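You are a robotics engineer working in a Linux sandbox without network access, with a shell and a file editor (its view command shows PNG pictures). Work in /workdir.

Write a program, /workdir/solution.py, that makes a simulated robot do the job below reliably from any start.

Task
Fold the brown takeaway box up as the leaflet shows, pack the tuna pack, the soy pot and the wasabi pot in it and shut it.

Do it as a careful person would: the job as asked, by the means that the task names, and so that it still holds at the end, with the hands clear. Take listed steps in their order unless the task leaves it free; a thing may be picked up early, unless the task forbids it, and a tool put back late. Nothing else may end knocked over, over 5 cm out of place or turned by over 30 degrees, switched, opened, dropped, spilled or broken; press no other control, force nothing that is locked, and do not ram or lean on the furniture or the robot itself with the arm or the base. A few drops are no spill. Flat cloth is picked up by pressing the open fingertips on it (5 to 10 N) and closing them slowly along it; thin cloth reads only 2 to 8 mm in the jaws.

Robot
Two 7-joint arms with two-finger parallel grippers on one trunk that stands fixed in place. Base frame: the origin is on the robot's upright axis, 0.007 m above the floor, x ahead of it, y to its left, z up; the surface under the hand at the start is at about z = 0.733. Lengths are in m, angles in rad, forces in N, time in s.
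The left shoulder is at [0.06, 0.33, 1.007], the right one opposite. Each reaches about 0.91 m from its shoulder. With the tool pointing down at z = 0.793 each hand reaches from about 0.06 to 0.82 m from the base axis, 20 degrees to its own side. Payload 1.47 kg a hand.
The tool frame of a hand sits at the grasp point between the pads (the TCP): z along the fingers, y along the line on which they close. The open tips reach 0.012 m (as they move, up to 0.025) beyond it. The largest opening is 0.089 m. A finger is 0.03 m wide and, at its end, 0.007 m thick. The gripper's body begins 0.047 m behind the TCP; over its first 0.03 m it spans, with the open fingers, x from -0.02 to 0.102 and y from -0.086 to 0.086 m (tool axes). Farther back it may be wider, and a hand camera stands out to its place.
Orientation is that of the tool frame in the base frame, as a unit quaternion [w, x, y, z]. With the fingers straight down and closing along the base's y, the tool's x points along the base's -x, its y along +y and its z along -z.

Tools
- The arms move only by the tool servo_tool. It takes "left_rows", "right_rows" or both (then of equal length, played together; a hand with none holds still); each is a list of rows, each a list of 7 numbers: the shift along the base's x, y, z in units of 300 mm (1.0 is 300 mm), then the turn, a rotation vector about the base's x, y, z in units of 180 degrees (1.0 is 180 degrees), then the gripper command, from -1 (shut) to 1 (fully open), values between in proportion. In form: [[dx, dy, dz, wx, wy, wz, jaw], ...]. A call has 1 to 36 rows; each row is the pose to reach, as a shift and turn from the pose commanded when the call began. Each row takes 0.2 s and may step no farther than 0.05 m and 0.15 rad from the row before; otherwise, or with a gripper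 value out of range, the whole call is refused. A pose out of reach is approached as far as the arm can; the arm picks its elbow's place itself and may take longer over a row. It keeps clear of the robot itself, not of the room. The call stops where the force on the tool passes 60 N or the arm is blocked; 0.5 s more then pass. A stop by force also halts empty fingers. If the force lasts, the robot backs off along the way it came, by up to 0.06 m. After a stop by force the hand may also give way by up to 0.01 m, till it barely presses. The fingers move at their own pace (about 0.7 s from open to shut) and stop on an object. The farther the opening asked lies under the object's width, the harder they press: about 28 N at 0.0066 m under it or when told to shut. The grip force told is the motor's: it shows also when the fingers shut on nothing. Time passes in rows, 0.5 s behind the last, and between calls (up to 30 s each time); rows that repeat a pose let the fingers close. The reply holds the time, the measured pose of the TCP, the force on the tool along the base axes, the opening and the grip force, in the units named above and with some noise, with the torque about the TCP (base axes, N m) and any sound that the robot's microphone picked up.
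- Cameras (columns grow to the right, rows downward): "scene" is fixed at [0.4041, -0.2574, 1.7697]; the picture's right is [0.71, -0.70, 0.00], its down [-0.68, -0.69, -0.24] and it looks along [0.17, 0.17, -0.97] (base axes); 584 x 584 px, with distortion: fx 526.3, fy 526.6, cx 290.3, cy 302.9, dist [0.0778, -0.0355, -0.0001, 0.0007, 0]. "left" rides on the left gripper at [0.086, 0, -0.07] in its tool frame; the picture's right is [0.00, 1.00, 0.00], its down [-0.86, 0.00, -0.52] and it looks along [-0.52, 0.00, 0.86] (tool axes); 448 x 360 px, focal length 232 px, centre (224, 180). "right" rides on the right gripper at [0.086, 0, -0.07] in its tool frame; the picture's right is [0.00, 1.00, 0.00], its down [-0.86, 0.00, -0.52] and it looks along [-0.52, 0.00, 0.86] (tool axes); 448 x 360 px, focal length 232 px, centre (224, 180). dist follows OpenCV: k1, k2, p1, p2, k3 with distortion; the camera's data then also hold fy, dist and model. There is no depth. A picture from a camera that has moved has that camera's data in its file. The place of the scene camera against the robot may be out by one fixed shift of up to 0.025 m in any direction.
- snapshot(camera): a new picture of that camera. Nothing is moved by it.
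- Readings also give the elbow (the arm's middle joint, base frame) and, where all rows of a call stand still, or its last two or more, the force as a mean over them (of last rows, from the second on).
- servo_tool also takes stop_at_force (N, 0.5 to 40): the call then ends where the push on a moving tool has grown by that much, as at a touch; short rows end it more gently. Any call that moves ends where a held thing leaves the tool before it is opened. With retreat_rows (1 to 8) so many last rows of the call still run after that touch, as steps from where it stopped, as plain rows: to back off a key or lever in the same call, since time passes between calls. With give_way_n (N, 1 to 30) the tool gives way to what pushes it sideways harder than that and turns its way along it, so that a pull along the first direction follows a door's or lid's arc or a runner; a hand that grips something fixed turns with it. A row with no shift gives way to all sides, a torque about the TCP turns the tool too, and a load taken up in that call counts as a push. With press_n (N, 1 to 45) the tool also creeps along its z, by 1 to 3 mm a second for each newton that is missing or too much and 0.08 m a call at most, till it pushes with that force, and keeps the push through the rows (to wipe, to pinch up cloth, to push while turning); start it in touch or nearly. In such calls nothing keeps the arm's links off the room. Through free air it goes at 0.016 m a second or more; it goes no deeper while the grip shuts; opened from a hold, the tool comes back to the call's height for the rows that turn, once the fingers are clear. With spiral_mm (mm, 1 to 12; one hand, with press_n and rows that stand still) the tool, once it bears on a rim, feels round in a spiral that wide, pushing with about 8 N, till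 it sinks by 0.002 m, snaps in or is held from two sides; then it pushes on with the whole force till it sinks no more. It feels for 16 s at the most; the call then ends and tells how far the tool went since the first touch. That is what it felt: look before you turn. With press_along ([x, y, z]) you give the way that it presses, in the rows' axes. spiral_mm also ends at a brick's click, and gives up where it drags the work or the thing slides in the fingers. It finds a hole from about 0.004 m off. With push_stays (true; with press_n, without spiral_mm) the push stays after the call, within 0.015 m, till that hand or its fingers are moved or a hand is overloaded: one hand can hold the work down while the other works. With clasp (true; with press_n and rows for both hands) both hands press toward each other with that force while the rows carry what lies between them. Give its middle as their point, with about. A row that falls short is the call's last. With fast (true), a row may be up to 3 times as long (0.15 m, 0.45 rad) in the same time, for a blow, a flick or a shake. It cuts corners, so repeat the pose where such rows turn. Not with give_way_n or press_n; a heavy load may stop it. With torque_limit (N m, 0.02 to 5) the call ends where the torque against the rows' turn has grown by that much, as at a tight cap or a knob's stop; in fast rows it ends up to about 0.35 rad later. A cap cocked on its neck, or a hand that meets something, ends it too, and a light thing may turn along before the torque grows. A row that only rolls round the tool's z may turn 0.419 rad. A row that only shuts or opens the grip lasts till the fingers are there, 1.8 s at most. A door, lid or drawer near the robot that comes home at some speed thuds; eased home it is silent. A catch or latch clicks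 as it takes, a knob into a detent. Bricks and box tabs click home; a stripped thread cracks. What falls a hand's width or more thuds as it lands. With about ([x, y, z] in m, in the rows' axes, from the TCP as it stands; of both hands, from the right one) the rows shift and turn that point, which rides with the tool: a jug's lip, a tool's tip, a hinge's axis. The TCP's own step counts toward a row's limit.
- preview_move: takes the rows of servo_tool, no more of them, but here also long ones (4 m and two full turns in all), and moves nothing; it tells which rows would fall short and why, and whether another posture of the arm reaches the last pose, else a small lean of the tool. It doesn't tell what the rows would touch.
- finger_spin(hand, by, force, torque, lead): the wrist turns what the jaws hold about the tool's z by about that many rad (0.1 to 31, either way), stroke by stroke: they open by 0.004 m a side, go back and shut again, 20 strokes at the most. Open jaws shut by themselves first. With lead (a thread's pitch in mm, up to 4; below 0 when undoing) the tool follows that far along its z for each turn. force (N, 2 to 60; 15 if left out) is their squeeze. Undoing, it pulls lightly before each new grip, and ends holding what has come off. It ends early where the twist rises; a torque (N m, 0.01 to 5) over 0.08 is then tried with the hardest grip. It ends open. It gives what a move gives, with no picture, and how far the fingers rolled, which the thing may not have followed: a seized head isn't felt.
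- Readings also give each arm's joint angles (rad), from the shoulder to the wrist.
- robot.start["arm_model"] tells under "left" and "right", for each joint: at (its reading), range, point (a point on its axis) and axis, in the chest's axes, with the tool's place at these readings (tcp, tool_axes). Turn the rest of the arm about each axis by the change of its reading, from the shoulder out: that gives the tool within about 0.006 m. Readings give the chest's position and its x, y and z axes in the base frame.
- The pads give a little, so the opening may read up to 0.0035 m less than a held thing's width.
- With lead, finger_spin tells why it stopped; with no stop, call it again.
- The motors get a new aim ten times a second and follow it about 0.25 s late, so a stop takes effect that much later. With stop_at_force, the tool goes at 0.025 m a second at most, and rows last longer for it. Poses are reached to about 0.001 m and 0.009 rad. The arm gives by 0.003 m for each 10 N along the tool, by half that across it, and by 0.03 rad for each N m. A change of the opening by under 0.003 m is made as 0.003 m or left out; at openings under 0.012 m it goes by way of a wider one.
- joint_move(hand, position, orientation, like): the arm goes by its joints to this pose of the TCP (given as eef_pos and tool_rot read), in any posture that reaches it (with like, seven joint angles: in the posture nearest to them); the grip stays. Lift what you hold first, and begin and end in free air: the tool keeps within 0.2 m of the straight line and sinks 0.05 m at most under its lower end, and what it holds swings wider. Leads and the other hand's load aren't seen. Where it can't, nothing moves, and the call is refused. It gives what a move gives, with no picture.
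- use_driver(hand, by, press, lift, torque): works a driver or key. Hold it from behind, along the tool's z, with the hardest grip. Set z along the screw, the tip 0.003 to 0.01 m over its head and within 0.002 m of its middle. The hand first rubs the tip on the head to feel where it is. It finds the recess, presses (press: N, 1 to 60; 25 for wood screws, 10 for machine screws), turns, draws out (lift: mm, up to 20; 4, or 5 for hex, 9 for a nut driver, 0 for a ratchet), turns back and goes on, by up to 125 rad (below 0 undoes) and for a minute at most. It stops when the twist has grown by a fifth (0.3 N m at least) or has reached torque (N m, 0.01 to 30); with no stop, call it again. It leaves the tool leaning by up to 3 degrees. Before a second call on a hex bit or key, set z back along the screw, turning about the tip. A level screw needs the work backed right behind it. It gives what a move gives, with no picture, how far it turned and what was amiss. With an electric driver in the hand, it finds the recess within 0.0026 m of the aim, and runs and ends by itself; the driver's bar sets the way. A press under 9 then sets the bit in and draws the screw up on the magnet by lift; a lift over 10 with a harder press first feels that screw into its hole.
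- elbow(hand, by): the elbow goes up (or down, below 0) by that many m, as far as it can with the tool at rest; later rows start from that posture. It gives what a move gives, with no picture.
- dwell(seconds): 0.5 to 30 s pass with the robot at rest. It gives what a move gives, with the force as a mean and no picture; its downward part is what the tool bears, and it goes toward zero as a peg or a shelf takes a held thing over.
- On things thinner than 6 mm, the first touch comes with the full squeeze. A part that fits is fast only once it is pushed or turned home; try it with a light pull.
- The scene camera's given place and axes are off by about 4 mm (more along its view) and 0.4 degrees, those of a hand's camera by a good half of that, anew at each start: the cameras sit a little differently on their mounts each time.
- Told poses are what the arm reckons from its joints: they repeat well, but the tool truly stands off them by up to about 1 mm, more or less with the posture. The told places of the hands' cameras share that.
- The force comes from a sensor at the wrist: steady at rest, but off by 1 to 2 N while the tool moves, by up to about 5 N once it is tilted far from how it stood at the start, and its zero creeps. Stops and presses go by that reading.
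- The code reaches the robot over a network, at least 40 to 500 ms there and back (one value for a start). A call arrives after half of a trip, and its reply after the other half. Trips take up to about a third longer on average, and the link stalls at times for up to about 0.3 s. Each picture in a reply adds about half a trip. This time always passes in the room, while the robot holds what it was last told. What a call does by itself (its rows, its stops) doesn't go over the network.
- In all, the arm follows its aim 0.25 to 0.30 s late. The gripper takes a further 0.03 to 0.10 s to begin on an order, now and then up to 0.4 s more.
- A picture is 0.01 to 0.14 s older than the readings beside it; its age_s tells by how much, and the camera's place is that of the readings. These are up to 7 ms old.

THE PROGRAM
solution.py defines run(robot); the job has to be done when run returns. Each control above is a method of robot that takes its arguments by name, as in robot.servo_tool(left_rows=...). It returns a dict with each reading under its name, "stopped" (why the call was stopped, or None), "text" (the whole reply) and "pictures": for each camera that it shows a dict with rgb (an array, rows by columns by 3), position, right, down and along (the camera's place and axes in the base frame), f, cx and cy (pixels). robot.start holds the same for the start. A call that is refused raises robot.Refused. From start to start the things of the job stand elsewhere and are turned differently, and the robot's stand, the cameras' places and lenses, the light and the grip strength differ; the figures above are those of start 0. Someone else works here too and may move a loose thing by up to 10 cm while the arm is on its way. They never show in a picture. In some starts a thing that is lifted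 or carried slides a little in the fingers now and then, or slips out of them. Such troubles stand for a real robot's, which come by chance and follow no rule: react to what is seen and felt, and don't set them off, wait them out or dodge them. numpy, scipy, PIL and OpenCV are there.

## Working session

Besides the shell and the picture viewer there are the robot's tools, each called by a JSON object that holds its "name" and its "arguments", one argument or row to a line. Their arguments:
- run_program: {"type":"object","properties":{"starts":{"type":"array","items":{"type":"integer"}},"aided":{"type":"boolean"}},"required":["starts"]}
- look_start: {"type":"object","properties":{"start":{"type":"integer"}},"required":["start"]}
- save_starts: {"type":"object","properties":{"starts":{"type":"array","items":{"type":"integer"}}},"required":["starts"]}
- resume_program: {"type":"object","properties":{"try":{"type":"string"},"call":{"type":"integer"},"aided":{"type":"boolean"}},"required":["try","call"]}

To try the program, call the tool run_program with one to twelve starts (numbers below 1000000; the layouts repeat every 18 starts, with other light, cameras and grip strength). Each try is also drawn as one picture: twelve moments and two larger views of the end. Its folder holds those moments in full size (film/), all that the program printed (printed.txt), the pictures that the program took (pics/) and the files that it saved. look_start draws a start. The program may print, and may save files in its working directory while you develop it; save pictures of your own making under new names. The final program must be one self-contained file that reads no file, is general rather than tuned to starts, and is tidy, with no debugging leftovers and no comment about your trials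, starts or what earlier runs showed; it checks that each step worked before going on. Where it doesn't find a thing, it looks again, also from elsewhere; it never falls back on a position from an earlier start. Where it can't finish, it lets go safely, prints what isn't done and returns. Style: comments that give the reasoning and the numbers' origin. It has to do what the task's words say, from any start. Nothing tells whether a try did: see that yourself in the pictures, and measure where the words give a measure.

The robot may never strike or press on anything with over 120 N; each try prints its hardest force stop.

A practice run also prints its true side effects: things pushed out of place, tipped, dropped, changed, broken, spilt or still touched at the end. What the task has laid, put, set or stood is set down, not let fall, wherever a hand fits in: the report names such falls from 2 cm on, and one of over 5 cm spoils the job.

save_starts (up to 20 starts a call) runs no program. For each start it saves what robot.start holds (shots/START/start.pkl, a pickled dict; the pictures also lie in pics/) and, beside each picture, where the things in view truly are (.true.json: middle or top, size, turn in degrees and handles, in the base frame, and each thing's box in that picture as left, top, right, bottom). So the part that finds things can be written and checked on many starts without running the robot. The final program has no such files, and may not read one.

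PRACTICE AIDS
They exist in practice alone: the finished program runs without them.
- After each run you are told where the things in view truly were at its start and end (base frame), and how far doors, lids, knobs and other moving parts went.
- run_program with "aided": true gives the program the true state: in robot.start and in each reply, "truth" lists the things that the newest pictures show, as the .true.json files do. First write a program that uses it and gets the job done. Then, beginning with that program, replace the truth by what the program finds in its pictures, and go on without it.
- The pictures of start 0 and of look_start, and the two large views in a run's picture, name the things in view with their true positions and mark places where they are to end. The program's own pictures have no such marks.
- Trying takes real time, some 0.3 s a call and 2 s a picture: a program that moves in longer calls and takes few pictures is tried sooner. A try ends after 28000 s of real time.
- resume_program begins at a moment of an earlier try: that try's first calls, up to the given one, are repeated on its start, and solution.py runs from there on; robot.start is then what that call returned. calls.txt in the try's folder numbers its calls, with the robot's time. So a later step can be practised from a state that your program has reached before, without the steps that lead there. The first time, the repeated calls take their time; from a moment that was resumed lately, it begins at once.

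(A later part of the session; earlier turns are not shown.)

```bash
cd /workdir && sed -n 640,1180p solution.py
```

```text
LEFT_FOLDING = leaning(Y, 22, X)
LEFT_UPRIGHT = leaning(Y, 0, X)
RIGHT_HOLDING = leaning(-Y, 20, -Y)
RIGHT_FOLDING = leaning(-Y, 10, -Y)
RIGHT_UPRIGHT = leaning(-Y, 0, -Y)

# Where the goods go: a finger's room between them, and clear of where the wings and the flap come down.
SPOTS = {TUNA: (-0.034, -0.003), SOY: (0.036, -0.035), WASABI: (0.036, 0.029)}


def looking_down(eye, heading):
    """The pose that puts a hand's camera at a point, on the given side of the hand; the lean
    takes up most of the camera's slant."""
    camera = rot(Z, heading) @ X
    R = leaning(-camera, 20, camera)
    return Pose(eye - R @ CAMERA_ON_HAND, R, 0.0)


class Job:
    def __init__(self, robot):
        self.robot, self.arms = robot, Arms(robot)
        self.mounts = {camera: np.zeros(6) for camera in MOUNT_PLAY}
        self.box = Box(dict.fromkeys(PANELS, 0.0), x=0.55, y=-0.1, z=TABLE_GUESS, yaw=0.0, scale=1.0)
        self.creases = {}       # crease: the angle it should rest at, and how far that may be out
        self.cameras = HANDS    # the scene camera is too far out to measure with till it is calibrated
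        self.grey = None        # the table's colour in the left hand's camera
        self.front = None       # the table's front edge
        self.tray_y = None      # how far the tray reaches toward the box
        self.goods = {}         # where each of the goods was last seen

    def at(self, point, R, w=0.0, spot=(0, 0)):
        """A pose of the fingertips, given in the box's axes."""
        return tips_at(self.box.point(point), self.box.axes() @ R, w, spot)

    def way(self, direction):
        return self.box.axes() @ direction

    def over(self, place, height):
        return np.array([*place[:2], self.box["z"] + height])

    # ---------------------------------------------------------------------------- looking

    def look(self, cameras):
        return [View(camera, self.robot.snapshot(camera=camera)["pictures"][camera], self.mounts)
                for camera in cameras]

    def overlooking(self, height, left_heading, right_heading):
        return {"left": looking_down(self.box.point([0, 0.13, height]), left_heading),
                "right": looking_down(self.box.point([0, -0.26, height]), right_heading)}

    def expect(self, angle, play, *creases):
        """Notes where creases should rest now, for the next look to start from."""
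        self.creases.update(dict.fromkeys(creases, (angle, play)))
        self.box.update(dict.fromkeys(creases, angle))

    def locate(self, strict=True):
        """Finds the box anew, also after someone has moved it. If `strict`, that ends the step,
        for the hands then stand at the wrong places."""
        views, was = self.look(self.cameras), Box(self.box)
        self.box.update({name: angle for name, (angle, _) in self.creases.items()})
        play = {"x": 0.02, "y": 0.02, "yaw": 5, **{name: p for name, (_, p) in self.creases.items()}}
        search_box(self.box, views, 0.12, 30)
        search_box(self.box, views, 0.04, 10)
        fitting = fit_box(self.box, views, play)
        if fitting < WELL_SEEN:
            self.box.update(was)
            raise Trouble("the box cannot be made out")
        if strict and self.box.apart(was):
            raise Trouble("the box is not where it was")
        return views

    def on_table(self, points):
        """Whether points lie behind the table's front edge, which is known to about 0.01."""
        return points[..., 0] > self.front[0] + self.front[1] * points[..., 1] + 0.01

    def shows_at(self, views, name, angle):
        """Whether there is card where a panel would be at another angle. Only lines of sight that
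        should end on the bare table count, for the room's floor may be as warm in colour as card."""
        places = Box(self.box, **{name: angle}).edges()[0][EDGE_PANEL == list(PANELS).index(name)]
        places = 0.7 * places + 0.3 * places.mean(axis=0)
        for view in views:      # each for itself, since an arm may hide the place from the others
            eye = view.eye()
            ends = eye + (places - eye) * (self.box["z"] - eye[2]) / np.minimum(places[:, 2:] - eye[2], -1e-6)
            bare = self.on_table(ends) & ~self.box.covers(eye, places)
            excess = view.sample(view.warmth, places[None])[0] - grey_warmth(view)
            if np.nansum(np.sign(excess[bare] - 0.25)) > 12:
                return True
        return False

    def folded(self, angle, play, name):
        """Looks whether a panel that was to come to this angle has truly left its place."""
        before = self.box[name]
        self.expect(angle, play, name)
        if self.shows_at(self.locate(), name, before):
            self.expect(before, 15, name)
            return False
        return True

    def survey(self):
        """Finds the blank, the goods and the table's edge, and from them the place to work at."""
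        for shift in ([0, 0, 0], [-0.1, 0.08, 0], [0.06, -0.1, 0]):
            poses = {hand: looking_down(self.over(eye + shift, 0.43), 0) for hand, eye in SURVEY_EYES.items()}
            for hand in HANDS:
                self.arms.unwind(hand, poses[hand])
            self.arms.move(poses, rest=0.6)
            views, blank = self.look(CAMERAS), Box(self.box)
            search_box(blank, views[:2], 0.3, 180)
            fitting = fit_box(blank, views[:2], {"x": 0.02, "y": 0.02, "z": 0.02, "yaw": 5})
            if fitting >= WELL_SEEN:
                break
        else:
            raise Trouble("the flat box is not to be seen")
        self.box.update(blank, yaw=wrap(blank["yaw"]))
        self.align_scene(views[2:])
        self.front = table_front(views, self.box["z"])
        self.grey = table_grey(views[0])
        self.note_goods(views[0], SURVEY_EYES["left"], 0.3)
        # The goods lie in a row on a tray that reaches about 0.085 m to either side of them and
        # 0.055 m beyond.
        ends = [(self.goods.get(name) or self.seek(name)).middle for name in (TUNA, WASABI)]
        row = unit(ends[1] - ends[0])
        self.tray_y = min(end[1] for end in ends) - 0.055 * abs(row[1]) - 0.085 * abs(row[0])

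    def align_scene(self, views):
        """Takes out the scene camera's fixed shift roughly, by where it shows the blank."""
        seen = Box(self.box)
        search_box(seen, views, 0.04, 0)
        self.mounts["scene"][:3] += views[0].axes @ (self.box.middle() - seen.middle())

    def calibrate(self):
        """Seen from two heights and two sides, the flat blank shows how the cameras truly sit."""
        if self.box.apart(self.work_place(), 2):
            self.place_blank()
        views = []
        for stand in ((0.3, -45, 0), (0.2, 10, 60), (0.2, -100, -90)):
            self.arms.move(self.overlooking(*stand), rest=0.6)
            views += self.look(CAMERAS)
            self.check_unmoved(views[-3:])
        self.align_scene(views[2::3])
        fit_box(self.box, views, {"x": 0.02, "y": 0.02, "z": 0.0005, "yaw": 5, "scale": 0.02}, calibrate=True)
        self.cameras = CAMERAS

    def check_unmoved(self, views):
        """A quick look whether someone has moved the blank while the arms were on their way."""
        seen = Box(self.box)
        search_box(seen, views, 0.12, 30)
        if seen.apart(self.box):
            self.box.update(seen)
            raise Trouble("the box is not where it was")

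    # --------------------------------------------------------------------- the work place

    def work_place(self):
        """The box as it should stand: square to the robot, and as near to where both arms are at
        ease as the tray, the table's edge and the leaflets behind allow. The flat blank needs more
        room, also for the right arm to get between it and the trunk."""
        x, to_tray, to_edge = (0.465, 0.125, 0.105) if self.box["front"] > 80 else (0.5, 0.23, 0.135)
        y = min(-0.145, self.tray_y - to_tray)
        edge = self.front[0] + self.front[1] * y
        return Box(self.box, x=np.clip(x, edge + to_edge, edge + 0.255), y=y, yaw=0.0)

    def place_blank(self):
        """Slides the blank square to the robot and clear of the tray, where both arms reach it.
        A fingertip in each of two opposite notches cages it, however slippery it is."""
        arms, box = self.arms, self.box
        start, goal = (np.array([b["x"], b["y"], b["yaw"]]) for b in (box, self.work_place()))
        # For each hand: the notch, a spot on the card beside it, the way out of it, the tool's axes.
        notches = {"left": ([-0.0855, 0.163, 0], [-0.09, 0.115, CARD], [-0.007, 0.004, 0], leaning(-X, 0, -Y)),
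                   "right": ([0.115, -0.163, 0], [0.11, -0.115, CARD], [0.014, -0.008, 0], leaning(-X, 14, -Y))}
        spots = {"left": (0, -FINGER_THICK), "right": (0, FINGER_THICK)}
        cards = {hand: self.at(card, R, 0, spots[hand]) for hand, (_, card, _, R) in notches.items()}
        arms.move({hand: card.shifted(0.05 * Z) for hand, card in cards.items()}, rest=0.4)
        self.check_unmoved(self.look(CAMERAS))
        heights = {hand: arms.touch_down(hand, card, 0.02) for hand, card in cards.items()}
        ways = {}
        for hand, (notch, _, out, R) in notches.items():
            # The tips are rounded, and ride up on the card unless they bear on the table.
            seated = self.at(notch, R, 0, spots[hand]).shifted((heights[hand] - 0.0015) * Z)
            beside = seated.shifted(self.way(out))
            # Skimming over the card, they pass lower than the tray's rim and cannot land on it.
            ways[hand] = [cards[hand].shifted((heights[hand] + 0.0025) * Z)] * 3
            ways[hand] += [beside.shifted((CARD + 0.004) * Z)] * 2 + [beside] * 2 + [seated]
        arms.move(ways, step=0.007, rest=0.4)
        if any(arms.measured(hand).p[2] > arms.aim[hand].p[2] + 0.0055 for hand in HANDS):
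            raise Trouble("a finger did not get down into its notch")
        box["z"] += heights["left"] + TIP_GIVE
        ways = {hand: [] for hand in HANDS}
        for t in np.linspace(0, 1, 9)[1:]:
            x, y, yaw = start + (goal - start) * t
            # The front corners are drawn back from the tray first, and then kept off it.
            over = y + 0.2 * cosd(yaw) + 0.1 * abs(sind(yaw)) - (self.tray_y - 0.02)
            y -= max(over, 0) * min(1, 3 * t)
            for hand in HANDS:
                turned = arms.aim[hand].swung(box.middle(), Z, yaw - start[2])
                ways[hand].append(turned.shifted([x - start[0], y - start[1], 0]))
        arms.move(ways, step=0.012, rest=0.4)
        arms.move({hand: arms.relaxed(hand).shifted(0.01 * Z) for hand in HANDS}, step=0.008)
        box.update(self.work_place())
        arms.move(self.overlooking(0.3, -45, 0), rest=0.6)
        self.locate()

    def draw_box(self, grip):
        """The left hand, which has the box by a wall, slides it to the work place."""
        goal = self.work_place()
        shift = goal.middle() - self.box.middle()
        self.arms.move({"left": grip.swung(self.box.middle(), Z, -self.box["yaw"]).shifted(shift),
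                        "right": self.arms.aim["right"].shifted(shift)}, step=0.012, rest=0.4)
        self.box.update(goal)

    def fetch_box(self):
        """Brings back an open box that has strayed from the work place, if it offers a hold."""
        if self.box["near side"] < 8:
            self.place_blank()
        elif self.box["near side"] > 60 and self.box["lid"] < 45:
            down, up = (self.at([-SIDE_X, 0.02, z], leaning(Y, 20, -Y), 0.04) for z in (0.03, 0.12))
            self.arms.go("left", [up, up, down], step=0.02)
            self.draw_box(self.pinch("left", "near side"))
            self.arms.grip("left", 0.04)
            self.arms.rise("left", 0.1)
            self.locate()

    # ---------------------------------------------------------------------------- folding

    def hold(self, hand, x, y, R, w=0.0, force=20):
        """Pins the card to the table with the lowest part of the fingertips."""
        spot = -np.sign(np.round(R[2, :2], 2)) * [0.011, w / 2 + FINGER_THICK]
        self.arms.press(hand, self.at([x, y, CARD], R, w, spot), force)

    def pinch(self, hand, name, thick=CARD):
        """Shuts the jaws on card, and gives the hand's pose."""
        if not 0.001 < self.arms.grip(hand, 0) - (thick - CARD) < 0.006:
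            raise Trouble(f"the jaws did not close on the {name}")
        return self.arms.aim[hand]

    def peel_blank(self):
        """Nothing gets under flat card. So the near side is pinned while a pad, pushing on the far
        edge, lifts the rest of the blank by friction: that creases the near side enough to leave
        its edge in the air."""
        arms, push = self.arms, 12
        pinning, pad = rot(Z, 30) @ LEFT_HOLDING, leaning(X, 3.5, -Y)
        edge = self.at([SIDE_X + WALL + 0.005, 0, 0], pad, 0.08, (0, -0.04))
        arms.move({"left": self.at([-0.108, 0, 0.1], pinning), "right": edge.shifted(0.07 * Z)})
        self.hold("left", -0.111, 0.006, pinning)
        arms.touch_down("right", edge, 0.006)
        across = self.way(X)
        arms.go("right", arms.aim["right"].shifted(-0.007 * across), step=0.004, rest=0.2)
        pinned = arms.aim["left"]
        arms.push({"right": -push * across - 2 * Z, "left": 0.6 * push * across - 22 * Z})
        radius = 2 * SIDE_X + WALL - (arms.measured("right").p - arms.aim["right"].p) @ across
        crease = arms.aim["right"].shifted(-radius * across)
        way = [arms.aim["right"].shifted(z * Z) for z in (0.002, 0.005, 0.01)]
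        for angle in (15, 30, 44):
            way += [crease.shifted(radius * raised(across, a)) for a in (angle - 7, angle)]
            arms.go("right", way, step=0.015)
            way, felt = [], arms.force("right") @ raised(across, angle)
            if felt < 1:        # the edge has slipped off the pad
                break
            radius -= (push - felt) / STIFFNESS
        arms.go("right", crease.shifted(radius * raised(across, angle)), rest=2)
        arms.go("right", [crease.shifted(radius * raised(across, angle * k)) for k in (0.8, 0.6, 0.4)], step=0.03)
        arms.move({"right": arms.aim["right"].shifted(0.025 * across), "left": pinned}, step=0.008, rest=0.2)
        arms.rise("left", 0.03, step=0.01)
        arms.move({"left": self.at([-0.1, 0.02, 0.08], pinning),
                   "right": self.at([0.05, -0.2, 0.14], RIGHT_UPRIGHT)})
        self.expect(12, 10, "near side")

    def bend(self, crease, outward, depth, camera, start, peak, w=0.0):
        """The right hand gets under a panel's raised edge and pushes the panel over to `peak`
        degrees: with the pad of its outer finger if `w` opens it, else with the shut fingers."""
        R = leaning(outward, 15, camera)
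        spot = (0, np.sign(R[:, 1] @ outward) * (w / 2 if w else -FINGER_THICK))
        floor = 0.0015 if w else 0.0035     # of the pushing edge, when the fingers skim the table
        lever = depth - 0.012               # hands and box give about 1 mm a newton, the crease takes 5 N

        def at(out, z):
            return self.at([*crease, z] + outward * out, R, w, spot)

        def pushing(angle):
            return at(lever * cosd(angle) + CARD / 2 * sind(angle),
                      max(floor, lever * sind(angle) + CARD / 2 * (1 - cosd(angle))))

        arms = self.arms
        arms.go("right", [at(depth + 0.015, depth + 0.015), at(depth + 0.012, floor + 0.012)], rest=0.4)
        arms.tare("right")
        way = [at(depth + 0.008, floor)] + [pushing(a) for a in range(start, 81, 10)]
        arms.go("right", way, step=0.005, rest=0.2)
        if np.linalg.norm(arms.force("right")) > 12:    # going on would crush the card
            raise Trouble("the fingers are caught on a panel's edge")
        arms.go("right", [pushing(a) for a in np.linspace(80, peak, 9)], step=0.008, rest=0.4)
        for _ in range(2):      # makes up for the arm's give; a crease takes its set in some seconds
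            missing = np.clip(pushing(peak).p - arms.measured("right").p, -0.006, 0.006)
            arms.go("right", arms.aim["right"].shifted(missing), step=0.003, rest=0.4 if w else 2)
        if not w and np.linalg.norm(arms.force("right")) < 1.2:
            raise Trouble("a panel slipped from the fingers")
        way = [pushing(a) for a in np.linspace(peak, 60, 5)] + [at(0.025 + w / 2, depth + 0.02)]
        arms.go("right", way, step=0.015)

    def stand_side(self, side):
        """Bends a side whose edge is in the air till it stands by itself. On the way its ears
        meet the flat walls and are levered outward."""
        name, ears = SIDE_NAME[side] + " side", [f"{SIDE_NAME[side]} {end} ear" for end in ("front", "back")]
        self.hold("left", -side * 0.04, -0.004, LEFT_HOLDING, force=26)
        self.locate()
        if self.box[name] < 4:
            raise Trouble(f"the {name} still lies flat")
        # Only a pad is sharp enough to get under a low edge; only shut fingers are stiff enough to go on.
        self.bend((side * SIDE_X, -0.02), side * X, WALL, -Y, 0, 90, w=0.04)
        self.bend((side * SIDE_X, -0.02), side * X, WALL, -Y, 20, 156)
        self.arms.move({
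            "left": [self.arms.relaxed("left").shifted(0.03 * Z), self.at([0, 0.05, 0.1], LEFT_HOLDING, 0.05)],
            "right": [self.at(p, RIGHT_UPRIGHT) for p in ([side * 0.12, -0.12, 0.1], [0.08, -0.16, 0.12])]})
        self.expect(-15, 15, *ears)
        if not self.folded(87, 6, name):
            raise Trouble(f"the {name} did not come up")

    def fold_near_side(self):
        """The first fold; once this side stands, the jaws have a hold on the blank."""
        if self.box["near side"] < 8:
            self.peel_blank()
        self.arms.move({"left": self.at([0.04, 0, 0.05], LEFT_HOLDING),
                        "right": self.at([-0.13, -0.16, 0.1], RIGHT_UPRIGHT)})
        self.stand_side(NEAR)

    def swing(self, hand, path, angle):
        """One hand has the near side in its jaws and swings the blank up along `path` against a
        panel that the other pins, which leaves that panel with its edge in the air."""
        arms, other = self.arms, HANDS[hand == "left"]
        grip = self.pinch(hand, "near side")
        arms.go(hand, [path(grip, a) for a in np.linspace(0, angle, 10)], rest=2)
        arms.go(hand, [path(grip, a) for a in np.linspace(angle, 0.45 * angle, 4)])
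        arms.move({hand: [path(grip, a) for a in np.linspace(0.45 * angle, 0, 5)],
                   other: [arms.relaxed(other).shifted(z * Z) for z in np.linspace(0, 0.035, 5)]})
        arms.grip(hand, 0.04)

    def crease_far_side(self):
        """The right hand pins the far side while the left one swings the floor up against it."""
        arms = self.arms
        jaws = rot(Y, -15) @ leaning(Y, 30, -Y)
        arms.go("left", self.at([-0.105, 0.055, 0.08], jaws, 0.05))
        arms.go("right", self.at([0.108, -0.05, 0.06], RIGHT_HOLDING))
        self.hold("right", 0.108, -0.05, RIGHT_HOLDING)
        arms.go("left", self.at([-0.093, 0.03, 0.025], jaws, 0.04))
        near, far = (self.box.point([side * SIDE_X, 0, CARD / 2]) for side in (NEAR, FAR))
        axis = self.way(Y)

        def path(grip, angle):      # the hand turns less than the floor, to stay off the other one
            return grip.swung(near, axis, 0.4 * angle).shifted(far + rot(axis, angle) @ (near - far) - near)

        self.swing("left", path, 50)
        self.expect(20, 10, "far side")
        self.expect(78, 8, "near side")
        arms.go("left", self.at([-0.105, 0.055, 0.08], jaws, 0.04))

    def fold_far_side(self):
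        """Stands the far side up, after creasing it if its edge is too low for a pad to get under."""
        if self.box["far side"] < 8:
            self.crease_far_side()
        self.arms.move({"left": self.at([-0.04, 0.02, 0.09], LEFT_HOLDING),
                        "right": self.at([0.14, -0.12, 0.11], RIGHT_UPRIGHT)})
        self.stand_side(FAR)
        self.expect(81, 8, "far side")

    def fold_ear(self, hand, side, end, R, start=-65, peak=140):
        """Sweeps an ear round its upright crease with shut fingers. Standing the side up leaves
        it splayed by up to 40 degrees, and the fingers must come down well outside it."""
        arms, name = self.arms, f"{SIDE_NAME[side]} {'front' if end > 0 else 'back'} ear"
        half_x, half_y = np.abs(R[:2, :2]) @ [FINGER_WIDE, FINGER_THICK]

        def pushing(angle):     # the fingers' nearest corner lies on the ear, 42 mm from its crease
            x = 0.091 - 0.042 * sind(angle) + half_x * np.clip(2 * cosd(angle), -1, 1)
            y = EAR_Y + 0.042 * cosd(angle) + (half_y + CARD / 2) * np.clip(2 * sind(angle), -1, 1)
            return self.at([side * x, end * y, 0.03], R)

        arms.tare(hand)
        arms.go(hand, [pushing(start).shifted(0.05 * Z)] * 2 + [pushing(start)], rest=0.2)
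        if arms.force(hand)[2] > 4:
            raise Trouble(f"the fingers came down on the {name}")
        arms.tare(hand)
        arms.go(hand, [pushing(a) for a in np.linspace(start, peak, 16)], step=0.01, rest=4)
        # Bent this far, an ear pushes the fingers inward; a side that has tipped instead pushes them out.
        if arms.force(hand) @ self.way(side * X) > 1.3:
            raise Trouble(f"the {name} is caught")
        way = [pushing(a) for a in np.linspace(peak, 70, 5)]
        arms.go(hand, way + [way[-1].shifted(0.05 * Z)], step=0.02)
        if not self.folded(0.6 * peak, 8, name):
            raise Trouble(f"the {name} did not fold in")

    def fold_back_ears(self):
        """The left hand pins the floor, with open jaws so that it cannot turn; the right one folds."""
        arms = self.arms
        arms.go("left", self.at([0, 0.05, 0.1], LEFT_HOLDING, 0.06))
        self.hold("left", 0, 0.048, LEFT_HOLDING, 0.06)
        arms.go("right", self.at([0.13, -0.2, 0.12], RIGHT_FOLDING))
        self.locate()
        for side in (FAR, NEAR):
            self.fold_ear("right", side, -1, RIGHT_FOLDING)
        arms.rise("left", 0.04)
        arms.go("left", self.at([0, 0.13, 0.1], LEFT_HOLDING, 0.06))

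    def hold_floor(self):
        """The right hand pins the floor from the lid's end, unless it does so already."""
        arms = self.arms
        if arms.force("right")[2] < 10:
            arms.move({"left": self.at([0.02, 0.19, 0.12], LEFT_FOLDING),
                       "right": self.at([0, -0.04, 0.09], RIGHT_HOLDING, 0.06)})
            self.hold("right", 0, -0.05, RIGHT_HOLDING, 0.06)
            self.locate()

    def fold_front_ears(self):
        """As for the back ears, with the hands' parts exchanged."""
        self.hold_floor()
        for side in (FAR, NEAR):
            self.fold_ear("left", side, 1, LEFT_FOLDING)
        self.arms.rise("right", 0.04)

    def crease_front(self):
        """The left hand pins the front wall while the right one swings the floor up against it."""
        arms = self.arms
        arms.move({"left": self.at([-0.02, 0.15, 0.1], LEFT_HOLDING),
                   "right": [self.at([x, -0.07, 0.09], RIGHT_HOLDING, 0.05) for x in (0, -0.09)]})
        self.locate()
        self.hold("left", -0.02, 0.143, LEFT_HOLDING)
        arms.go("right", self.at([-SIDE_X, -0.05, 0.025], RIGHT_HOLDING, 0.05))
        crease, axis = self.box.point([0, END_Y, CARD / 2]), self.way(-X)
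        self.swing("right", lambda grip, angle: grip.swung(crease, axis, angle), 38)
        self.expect(12, 6, "front")
        arms.go("right", self.at([-0.09, -0.07, 0.09], RIGHT_HOLDING, 0.05))
        self.hold_floor()
        if self.box["front"] < 4:
            raise Trouble("the front wall still lies flat")

    def right_sides(self):
        """A worn crease stays wherever it is left within some degrees, and the sides have been
        pulled outward since; the front wall only locks over upright ones."""
        self.hold_floor()
        for side in (FAR, NEAR):
            def at(out, z):
                return self.at([side * (SIDE_X + CARD / 2 + FINGER_WIDE + out), 0.04, z], leaning(Y, 30, X))

            self.arms.go("left", [at(0.025, 0.085), at(0.025, 0.03)])
            self.arms.go("left", at(-0.003, 0.03), step=0.008, rest=2)
            self.arms.go("left", [at(0.01, 0.03), at(0.01, 0.085)], step=0.02)
        self.expect(87, 5, "near side", "far side")
        self.arms.go("left", self.at([0, 0.2, 0.12], LEFT_FOLDING))
        self.locate()

    def raise_front(self):
        """Lifts the front wall and folds its upper part in over the ears."""
        R = leaning(Y, 15, X)

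        def at(out, z):
            return self.at([0, END_Y + out, z], R, 0, (0, FINGER_THICK))

        def pushing(angle):
            lever = np.interp(angle, [20, 60], [0.1, 0.092])
            return at(lever * cosd(angle) + CARD / 2 * sind(angle),
                      max(0.005, lever * sind(angle) + CARD / 2 * (1 - cosd(angle))))

        arms = self.arms
        self.hold_floor()
        arms.go("left", [at(0.12, 0.1), at(0.12, 0.008)])
        arms.go("left", [pushing(a) for a in range(0, 91, 10)], step=0.008)
        over = [at(-0.044 * sind(a) + CARD / 2 * cosd(a), 0.0535 + 0.04 * cosd(a)) for a in (23, 35, 53, 65)]
        # Pressed down close behind the wall's top, the first of its two creases takes a set too,
        # which later holds the tabs down. The ears have to be pressed level for that.
        flat = [at(-0.03, 0.064), at(-0.022, 0.058), at(-0.021, 0.053), at(-0.021, 0.045)]
        arms.go("left", over, step=0.005)
        arms.go("left", flat, step=0.004, rest=0.4)
        for _ in range(5):      # makes up for the arm's give where the creases are stiff
            high = np.clip(arms.measured("left").p[2] - at(0, RIM + 0.001).p[2], 0, 0.002)
            arms.go("left", arms.aim["left"].shifted(-2 * high * Z), step=0.002, rest=0.6)
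        arms.go("left", [at(-0.025, 0.07), at(0, 0.09), at(0.07, 0.09)], step=0.015)
        self.expect(50, 15, "front", "top")
        self.expect(5, 20, "inner")

    def roll_inner_wall(self):
        """The open jaws roll the inner wall down over the ears and squeeze it home."""
        def outer_pad(out, z, lean, w):
            return self.at([0, END_Y + CARD / 2 + out, z], leaning(Y, lean, X), w, (0, -w / 2))

        arms = self.arms
        self.hold_floor()
        arms.go("left", [outer_pad(0.1, 0.07, 52, 0.055), outer_pad(0.085, 0.04, 52, 0.055)])
        roll = [(0.03, 0.04, 52, 0.055), (0.002, 0.04, 52, 0.055), (0.001, 0.04, 25, 0.05),
                (0.001, 0.038, 0, 0.045), (0.001, 0.025, 0, 0.037), (0.001, 0.013, 0, 0.028)]
        arms.go("left", [outer_pad(*pose) for pose in roll], step=0.008, turn=0.1)
        arms.go("left", outer_pad(0, 0.009, 0, 0.02), rest=0.4)
        arms.go("left", outer_pad(-0.007, 0.009, 0, 0), rest=0.4)
        arms.rise("right", 0.02)
        for force in [45] + [60] * 5:       # its tabs scrape over the floor, a little farther each time
            if arms.measured("left").w > 0.012:
                arms.squeeze("left", force)
        home = arms.measured("left").w <= 0.012
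        arms.grip("left", 0.03 if home else 0.045)
        arms.rise("left", 0.07)
        self.expect(90, 5, "front", "top", "inner")
        if self.shows_at(self.look(["left"]), "front", 50):
            self.expect(50, 15, "front", "top", "inner")
            raise Trouble("the front wall sprang open again")
        if not home:
            raise Trouble("the inner wall would not go home")

    def press_front(self, pose, force):
        """Presses on the front wall's top. The arm yields a little sideways, and takes the box along."""
        self.arms.press("left", pose, force, 0.012)
        self.box.slide(self.arms.measured("left").p - pose.p)

    def lock_front(self):
        """With the inner wall down, pressing on the top drives its two tabs home, each with a click."""
        self.roll_inner_wall()
        for force in (40, 50):
            self.press_front(self.at([0, 0.087, RIM], LEFT_UPRIGHT), force)
            self.arms.rise("left", 0.03)
            if self.arms.clicks >= 2:
                break
        else:
            raise Trouble("the tabs did not click into their slots")
        self.expect(90, 1, "front", "near side", "far side", "near front ear", "far front ear")
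        self.expect(93, 3, "top")
        self.expect(87, 3, "inner")

    def grip_front(self):
        """The left hand takes the box by its front wall, unless it has it already."""
        if self.arms.aim["left"].w > 0 or self.arms.measured("left").w < 2 * CARD:
            self.arms.go("left", [self.at([0, 0.088, z], LEFT_UPRIGHT, 0.04) for z in (0.08, 0.08, 0.08, 0.014)])
        return self.pinch("left", "front wall", 3 * CARD)

    def bring_box_near(self):
        """With the front wall up there is room to draw the box to where the left hand reaches its lid."""
        arms = self.arms
        grip = self.grip_front()
        arms.rise("right", 0.06)
        arms.go("right", self.at([0, -0.2, 0.14], RIGHT_FOLDING))
        self.draw_box(grip)
        self.locate()

    def refold_back_ears(self):
        """Now that the sides no longer yield, the back ears can be bent far enough to clear the back wall."""
        self.grip_front()
        for side in (FAR, NEAR):
            self.fold_ear("right", side, -1, RIGHT_FOLDING, 55, 150)
```

```bash
cd /workdir && sed -n 1180,1520p solution.py
```

```text
            self.fold_ear("right", side, -1, RIGHT_FOLDING, 55, 150)

    def crease_lid(self):
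        """The left hand tips the box on to its front edge, which lifts the lid off the table. The
        right one twists the wings, then takes the flap, raises the back wall by it and twists it."""
        arms, grip, tip = self.arms, self.grip_front(), 35
        across, foot = self.way(X), self.box.point([0, END_Y + CARD / 2, 0])
        hinge, sag = np.array([0, -END_Y, CARD / 2]), self.box["back"] - 2

        def tipped(pose, angle=tip):
            return pose.swung(foot, -across, angle)

        def on_lid(x, out, w, slant=0, rise=sag):
            along = raised(-Y, rise)
            return self.at(hinge + x * X + out * along, frame(-along * cosd(slant) - X * sind(slant), X), w)

        def on_flap(rise, fold):
            crease = self.box.point(hinge + (WALL + LID) * raised(-Y, rise))
            return on_lid(0, 0.235, 0, rise=rise).swung(crease, -across, fold)

        def twist_wing(side, slant, peak):
            arms.go("right", [tipped(on_lid(side * 0.108, out, 0.07, slant)) for out in (0.29, 0.186)], step=0.03)
            self.pinch("right", SIDE_NAME[side] + " wing")
            wing, crease = on_lid(side * 0.108, 0.186, 0, slant), self.box.point(hinge + side * WING_X * X)
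            axis = side * self.way(raised(-Y, sag))
            twist = [tipped(wing.swung(crease, axis, a)) for a in np.linspace(0, peak, 9)]
            arms.go("right", twist, rest=2)
            arms.go("right", twist[:3:-1])
            arms.grip("right", 0.03)
            arms.go("right", arms.aim["right"].shifted(0.105 * self.way(raised(-Y, tip + sag))))

        angles = np.linspace(tip, 0, 8)
        arms.go("right", [self.at([-0.05, -0.12, 0.18], RIGHT_FOLDING), tipped(on_lid(0.11, 0.31, 0.07))])
        try:
            arms.go("left", [tipped(grip, a) for a in angles[::-1]])
            twist_wing(FAR, 0, 60)
            twist_wing(NEAR, -20, 104)      # no farther than it will be tucked, so that it stays springy
            arms.go("right", [tipped(on_lid(0, out, 0.07)) for out in (0.29, 0.235)], step=0.03)
            self.pinch("right", "flap")
        except Trouble:     # the tipped box must not be let go in the air
            arms.grip("right", 0.07)
            arms.go("right", arms.aim["right"].shifted(-0.1 * arms.aim["right"].R[:, 2]))
            arms.go("left", [tipped(grip, a) for a in angles])
            raise
        # The box is set down again while the lid stays in the air, held by its flap.
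        flap = [tipped(on_flap(np.interp(a, [0, tip], [tip, sag + 2]), -4), a) for a in angles]
        arms.move({"left": [tipped(grip, a) for a in angles], "right": flap}, step=0.02)
        arms.go("right", [on_flap(a, -4) for a in np.linspace(tip, 93, 8)], step=0.03, rest=4)
        arms.go("right", [on_flap(a, 0) for a in np.linspace(93, 25, 8)], step=0.03)
        twist = [on_flap(25, a) for a in np.linspace(0, 60, 7)]
        arms.go("right", twist, step=0.025, rest=2)
        kept = arms.measured("right").w > 0.001
        arms.go("right", twist[:2:-1])
        arms.grip("right", 0.05)
        arms.go("right", arms.aim["right"].shifted(-0.06 * arms.aim["right"].R[:, 2]))
        arms.grip("left", 0.04)
        arms.move({"left": self.at([0, 0.1, 0.14], LEFT_UPRIGHT, 0.04),
                   "right": self.at([0.1, -0.36, 0.22], RIGHT_UPRIGHT)})
        self.expect(25, 10, "back")
        self.expect(-2, 3, "lid")
        self.expect(30, 8, "far wing", "flap")
        self.expect(54, 8, "near wing")
        self.locate()
        if not kept or self.box["back"] < 8:
            raise Trouble("the flap slipped out of the jaws")

    def fold_wing_and_flap(self):
        """With the lid pinned to the table, the far wing is bent till it rests a few degrees past
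        square and so passes inside the rim unaided. The flap is left short of square, and springy."""
        arms = self.arms
        arms.go("left", [self.at([0, -0.05, 0.14], LEFT_HOLDING), self.at([-0.02, -0.19, 0.11], LEFT_HOLDING)])
        self.hold("left", -0.02, -0.182, LEFT_HOLDING)
        self.bend((WING_X, -0.255), X, TUCK, -Y, 0, 165)
        arms.go("right", self.at([0.1, -0.38, 0.09], RIGHT_UPRIGHT))
        self.bend((0, -(END_Y + WALL + LID)), -Y, TUCK, X, 0, 128)
        arms.go("right", arms.aim["right"].shifted(0.15 * Z - 0.05 * self.way(Y)))
        arms.rise("left", 0.15, step=0.02)
        arms.go("left", self.at([0, 0.1, 0.18], LEFT_HOLDING))
        arms.unwind("right", self.at([0, -0.38, 0.26], RIGHT_FOLDING))
        self.expect(75, 6, "flap")
        if not self.folded(96, 6, "far wing"):
            raise Trouble("the far wing did not fold")


    # ---------------------------------------------------------------------------- packing

    def note_goods(self, view, place, half, sought=None):
        """Remembers and gives the goods that a view shows round a place."""
        def likely(name, middle):
            # What the robot has not handled is moved by 0.1 m at most.
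            if name != sought and name in self.goods and np.linalg.norm(middle - self.goods[name].middle) > 0.12:
                return False
            # What seems to lie out of reach is a drawing on the leaflets behind the table.
            return self.on_table(middle) and np.linalg.norm(middle - SHOULDER["left"]) < 0.81

        found = find_goods(view, self.over(place, TRAY_FLOOR + GOODS_HEIGHT), half, self.grey)
        found = {name: thing for name, thing in found.items() if likely(name, thing.middle)}
        self.goods.update(found)
        return found

    def look_for(self, name, place, half):
        """Looks round a place from two stands, for a finger or a lamp's glare may hide a thing from one."""
        for aside in ([0, 0.03, 0], [-0.08, 0.08, 0]):
            self.arms.go("left", looking_down(self.over(place + aside, 0.33), -90), rest=0.4)
            if name in self.note_goods(self.look(["left"])[0], place, half, name):
                return True
        return False

    def seek(self, name):
        """Looks for one of the goods where it was last seen, and then farther and farther round."""
        last, box = self.goods[name].middle if name in self.goods else SURVEY_EYES["left"], self.box.middle()
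        for place in (last, last - 0.1 * X, (last + box) / 2, box):
            if self.look_for(name, place, 0.22):
                return self.goods[name]
        raise Trouble(f"the {name} is not to be seen")

    def plan_grip(self, name):
        """The grip from above that leaves the fingers most room beside the other goods and the walls."""
        thing, card = self.goods[name], self.box.edges()[0]
        in_the_way = np.vstack([card[card[:, 2] > self.box["z"] + 0.02]]
                               + [self.goods[other].outline() for other in self.goods if other != name])
        # The hand's camera stays on the side away from the tall things behind the tray.
        if name == TUNA:
            wide = thing.width + 0.012
            headings = [wrap(np.degrees(np.arctan2(thing.along[1], thing.along[0])) + 75, 180) - 75]
        else:
            wide = thing.width + 0.02
            headings = sorted(range(-165, 1, 15), key=lambda heading: abs(heading + 90))

        def room(heading):
            off = np.abs((in_the_way - thing.middle) @ rot(Z, heading))[:, :2]
            return min(0.015, (off - [FINGER_WIDE, wide / 2 + FINGER_THICK]).max(axis=1).min())

        R = frame(-Z, rot(Z, max(headings, key=room)) @ X)
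        return tips_at(self.over(thing.middle, TRAY_FLOOR + GRIP_HEIGHT), R, thing.width).opened(wide)

    def carrying(self):
        """Whether something as wide as one of the goods keeps the left jaws from closing."""
        asked, w = self.arms.aim["left"].w, self.arms.measured("left").w
        return 0.015 < asked < w - 0.004 and self.arms.reply["left_finger_force"] > 8

    def pick(self, name):
        """Takes one of the goods in the left hand; gives whether that worked."""
        arms = self.arms
        first = self.plan_grip(name)
        arms.go("left", first.shifted(0.11 * Z), rest=0.4)
        self.note_goods(self.look(["left"])[0], first.p, 0.15, name)
        grip = self.plan_grip(name)
        if np.linalg.norm(grip.p - first.p) > 0.015:    # moved meanwhile
            return False
        arms.go("left", grip.shifted(0.055 * Z), rest=0.2)
        arms.go("left", grip, step=0.005, touch=5)
        # A finger's thicker part may meet the next pot on the last few mm; the tips are deep enough then.
        if arms.measured("left").p[2] < grip.p[2] + 0.008:
            arms.grip("left", self.goods[name].width - 0.014)
        if not self.carrying():
            arms.grip("left", grip.w)
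            arms.rise("left", 0.11, step=0.02)
        return self.carrying()

    def put(self, name):
        """Carries what is held to its spot, low till the box's wall comes; gives whether it got there."""
        arms, held = self.arms, self.arms.aim["left"]
        height = held.p[2] - self.box["z"] - TRAY_FLOOR + CARD
        down = Pose(self.box.point([*SPOTS[name], height]), self.box.axes() @ frame(-Z, -Y), held.w)
        way = [between(held, down, t) for t in np.linspace(0, 1, 16)]
        gaps = [np.linalg.norm(self.box.local(pose.p)[:2]) for pose in way]
        lifts = np.interp(gaps, [0.2, 0.23], [RIM + 0.014, GOODS_HEIGHT + 0.014])
        arms.go("left", [pose.shifted(lift * Z) for pose, lift in zip(way, lifts)], step=0.025)
        if not self.carrying():
            return False
        arms.touch_down("left", down, 0.022)
        arms.grip("left", arms.measured("left").w + 0.01)
        middle = self.over(down.p, TRAY_FLOOR + GOODS_HEIGHT)
        self.goods[name] = self.goods[name]._replace(middle=middle, along=down.R[:, 0])
        arms.rise("left", 0.1, step=0.02)
        return True

    def pack(self, name):
        """Puts one of the goods on its spot and looks at it there. After a miss, a slip or a poor
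        landing it is taken up again from wherever it lies."""
        self.seek(name)
        for _ in range(5):
            if not (self.pick(name) and self.put(name)):
                print(f"The {name} is not in the hand; looking for it again.")
                self.seek(name)
            elif not self.look_for(name, self.box.middle(), 0.1):
                return      # it was felt to land on the box's floor
            if (np.abs(self.box.local(self.goods[name].middle)[:2] - SPOTS[name]) < (0.008, 0.013)).all():
                return
        if np.abs(self.box.local(self.goods[name].outline())[:, :2]).max() > 0.075:
            raise Trouble(f"the {name} could not be put in the box")

    # --------------------------------------------------------------------------- shutting

    def tuck_wing(self):
        """The right hand swings the lid over. Its open jaws straddle the lid's near edge, so that
        one finger leads the lid while the other tucks the springy wing in behind the side."""
        arms, w = self.arms, 0.068

        def under(y, z):
            return self.at([-0.078, y, z], leaning(-Y, 30, -Y), w, (-0.014, 0))

        def leading(angle, tuck=0.0):
            along, outside = raised(-Y, angle), raised(-Y, angle - 90)
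            jaws = X * cosd(30 * tuck) + outside * sind(30 * tuck)
            fingers = raised(Y, -60)
            fingers = unit(fingers - jaws * (fingers @ jaws))
            R = frame(fingers, np.cross(fingers, jaws))
            on_lid = CARD / 2 - w / 2 * jaws @ outside + 0.014 * abs(R[:, 0] @ outside)
            on_wing = -0.112 + 0.037 * tuck + w / 2 * jaws[0] - 0.014 * abs(R[0, 0])
            return self.at([on_wing, -END_Y, WALL + CARD / 2] + 0.126 * along + on_lid * outside, R, w)

        arms.go("left", self.at([0, 0.12, 0.16], LEFT_UPRIGHT, 0.04))
        arms.unwind("right", self.at([0, -0.38, 0.26], RIGHT_FOLDING))
        self.locate()
        self.grip_front()       # squares the box more exactly than it can be seen
        arms.grip("left", 0.04)
        # Tucking pushes sideways high above the table: it takes this much to keep the box down.
        R = leaning(Y, 42, X)      # out of the flap's way
        arms.go("left", [self.at([0, 0.088, 0.08], LEFT_UPRIGHT, 0.04), self.at([0, 0.1, 0.09], R)])
        self.press_front(self.at([-0.025, 0.0885, RIM], R, 0, (0, -FINGER_THICK)), 38)
        lift = [under(-END_Y - CARD / 2 - r * cosd(a), CARD / 2 + r * sind(a))
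                for a, r in zip(np.linspace(15, 90, 10), np.linspace(0.208, 0.185, 10))]
        lift += [leading(100), leading(118)]
        arms.go("right", [under(-0.36, 0.2), under(-0.34, 0.06)] + lift, step=0.02, rest=0.4)
        arms.tare("right")
        self.expect(35, 20, "back", "lid")
        # The wings' edges pass the rim at about 134 degrees.
        arms.go("right", [leading(120, 0.5), leading(122, 1), leading(130, 1), leading(138, 1)], step=0.012)
        if arms.force("right") @ self.way(raised(-Y, 48)) > 6:
            arms.go("right", [leading(122, 1)] + lift[::-1], step=0.02)
            raise Trouble("a wing did not go in")
        arms.go("right", [leading(147, 1), leading(148, 0.5), leading(149), leading(156)], step=0.012)
        self.expect(87, 4, "back", "near wing")
        self.expect(65, 15, "lid")
        arms.rise("left", 0.002, step=0.005)
        off_wall = arms.aim["left"].shifted(self.way([0, 0.04, 0.01]))
        arms.go("left", [off_wall, self.at([0.045, 0.18, 0.14], R)], step=0.02)

    def tuck_flap(self):
        """The left hand takes the lid over and tucks the flap in the same way, while the right one
        backs the box. Then the right one presses the lid home."""
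        arms, w = self.arms, 0.056

        def leading(angle, tuck=0.0):
            along, outside = raised(-Y, angle), raised(-Y, angle - 90)
            # Tucked, the flap stands at about 112 degrees; it passes the wall from 97 on.
            reach = LID + 0.026 - 0.037 * tuck - w * cosd(30)
            on_lid = [0.045, -END_Y - 0.002, WALL + CARD / 2] + reach * along + CARD / 2 * outside
            return self.at(on_lid, leaning(Y, angle - 150, X), w, (0, w / 2))

        def behind(gap, z):
            return self.at([0.04, -END_Y - CARD / 2 - FINGER_WIDE - gap, z], RIGHT_UPRIGHT)

        arms.go("left", [leading(160).shifted(0.08 * Z), leading(160)], step=0.015)
        aside = self.at([-0.07, -0.12, 0.12], RIGHT_HOLDING)    # the way round the left hand
        arms.go("right", [arms.aim["right"].shifted(0.03 * Z), aside, behind(0.03, 0.08), behind(0.03, 0.025)])
        arms.go("right", behind(0.001, 0.025), step=0.01, rest=0.2)
        arms.go("left", leading(161, 1), step=0.006, rest=0.2)
        # The flap's edge passes the rim at about 166 degrees.
        arms.go("left", [leading(165, 1), leading(169, 1)], step=0.004, rest=0.2)
        arms.go("left", leading(168.5, 0.5), step=0.006)
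        above, down = (self.at([-0.055, 0.045, z], RIGHT_HOLDING) for z in (0.11, RIM - 0.001))
        arms.go("right", [behind(0.02, 0.025), behind(0.02, 0.08), aside, above])
        arms.go("right", down, step=0.005, rest=3)
        arms.move({hand: arms.relaxed(hand).shifted(0.04 * Z) for hand in HANDS}, step=0.01)
        self.check_lid()

    def check_lid(self):
        """Gives the lid time to spring open, and looks at it."""
        self.arms.move({"left": self.at([0, 0.2, 0.1], leaning(Y, 35, X)),
                        "right": self.at([0, -0.12, 0.2], RIGHT_HOLDING)}, rest=8)
        self.expect(90, 1, "back", "lid", "flap")
        # From behind, a lid that is up by more than some 6 degrees shows beyond the front wall.
        if self.shows_at(self.locate(strict=False)[1:2], "lid", 75):
            self.expect(70, 15, "lid")
            raise Trouble("the lid did not stay shut")

    # ------------------------------------------------------------------------- recovering

    def let_go(self):
        """Takes both hands off the work, setting down first what the left one carries."""
        arms = self.arms
        arms.move({hand: arms.relaxed(hand) for hand in HANDS}, step=0.01)
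        if self.carrying() and arms.force("left")[2] < 1:
            height = arms.aim["left"].tips()[2] - self.box["z"]
            arms.rise("left", -height, step=0.004, touch=3)
        # One after the other, so that the left hand still steadies the box when the lid springs back.
        for hand, aside in (("right", -0.06 * Y), ("left", 0.06 * Y)):
            if arms.measured(hand).w > arms.aim[hand].w + 0.001:
                arms.grip(hand, arms.measured(hand).w + 0.015)
            back = arms.aim[hand].shifted(-0.05 * arms.aim[hand].R[:, 2])
            high = back.shifted(max(self.box["z"] + 0.24 - back.p[2], 0) * Z)
            arms.go(hand, [back, high, high.shifted(aside)], step=0.02)

    def recover(self):
        """Stands back, finds the box anew and brings it to the work place if it has strayed."""
        self.let_go()
        if self.tray_y is not None:
            for hand, pose in self.overlooking(0.36, -45, -45).items():
                self.arms.unwind(hand, pose)
            self.locate(strict=False)
            if self.box.apart(self.work_place(), 2) and self.cameras == CAMERAS:
                self.fetch_box()

    def attempt(self, step):
        """Tries a step a few times, each time from a fresh look; gives whether it worked."""
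        for _ in range(4):
            try:
                step()
                return True
            except (Trouble, self.robot.Refused) as trouble:
                print("Trouble:", trouble)
            try:
                self.recover()
            except (Trouble, self.robot.Refused) as trouble:
                print("Trouble in standing back:", trouble)
        return False


def run(robot):
    job = Job(robot)
    plan = {
        "laying the flat box ready": [job.survey, job.place_blank, job.calibrate],
        "folding the sides up": [job.fold_near_side, job.fold_far_side],
        "folding the ears in": [job.fold_back_ears, job.fold_front_ears],
        "raising and locking the front wall":
            [job.crease_front, job.right_sides, job.raise_front, job.lock_front],
        "folding the back wall, the wings and the flap":
            [job.bring_box_near, job.refold_back_ears, job.crease_lid, job.fold_wing_and_flap],
        **{"packing the " + name: [partial(job.pack, name)] for name in GOODS},
        "shutting the lid": [job.tuck_wing, job.tuck_flap]}
    for number, steps in enumerate(plan.values()):
        if not all(job.attempt(step) for step in steps):
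            print("Not done:", "; ".join(list(plan)[number:]))
            return
    print("The box is folded, packed and shut.")
```

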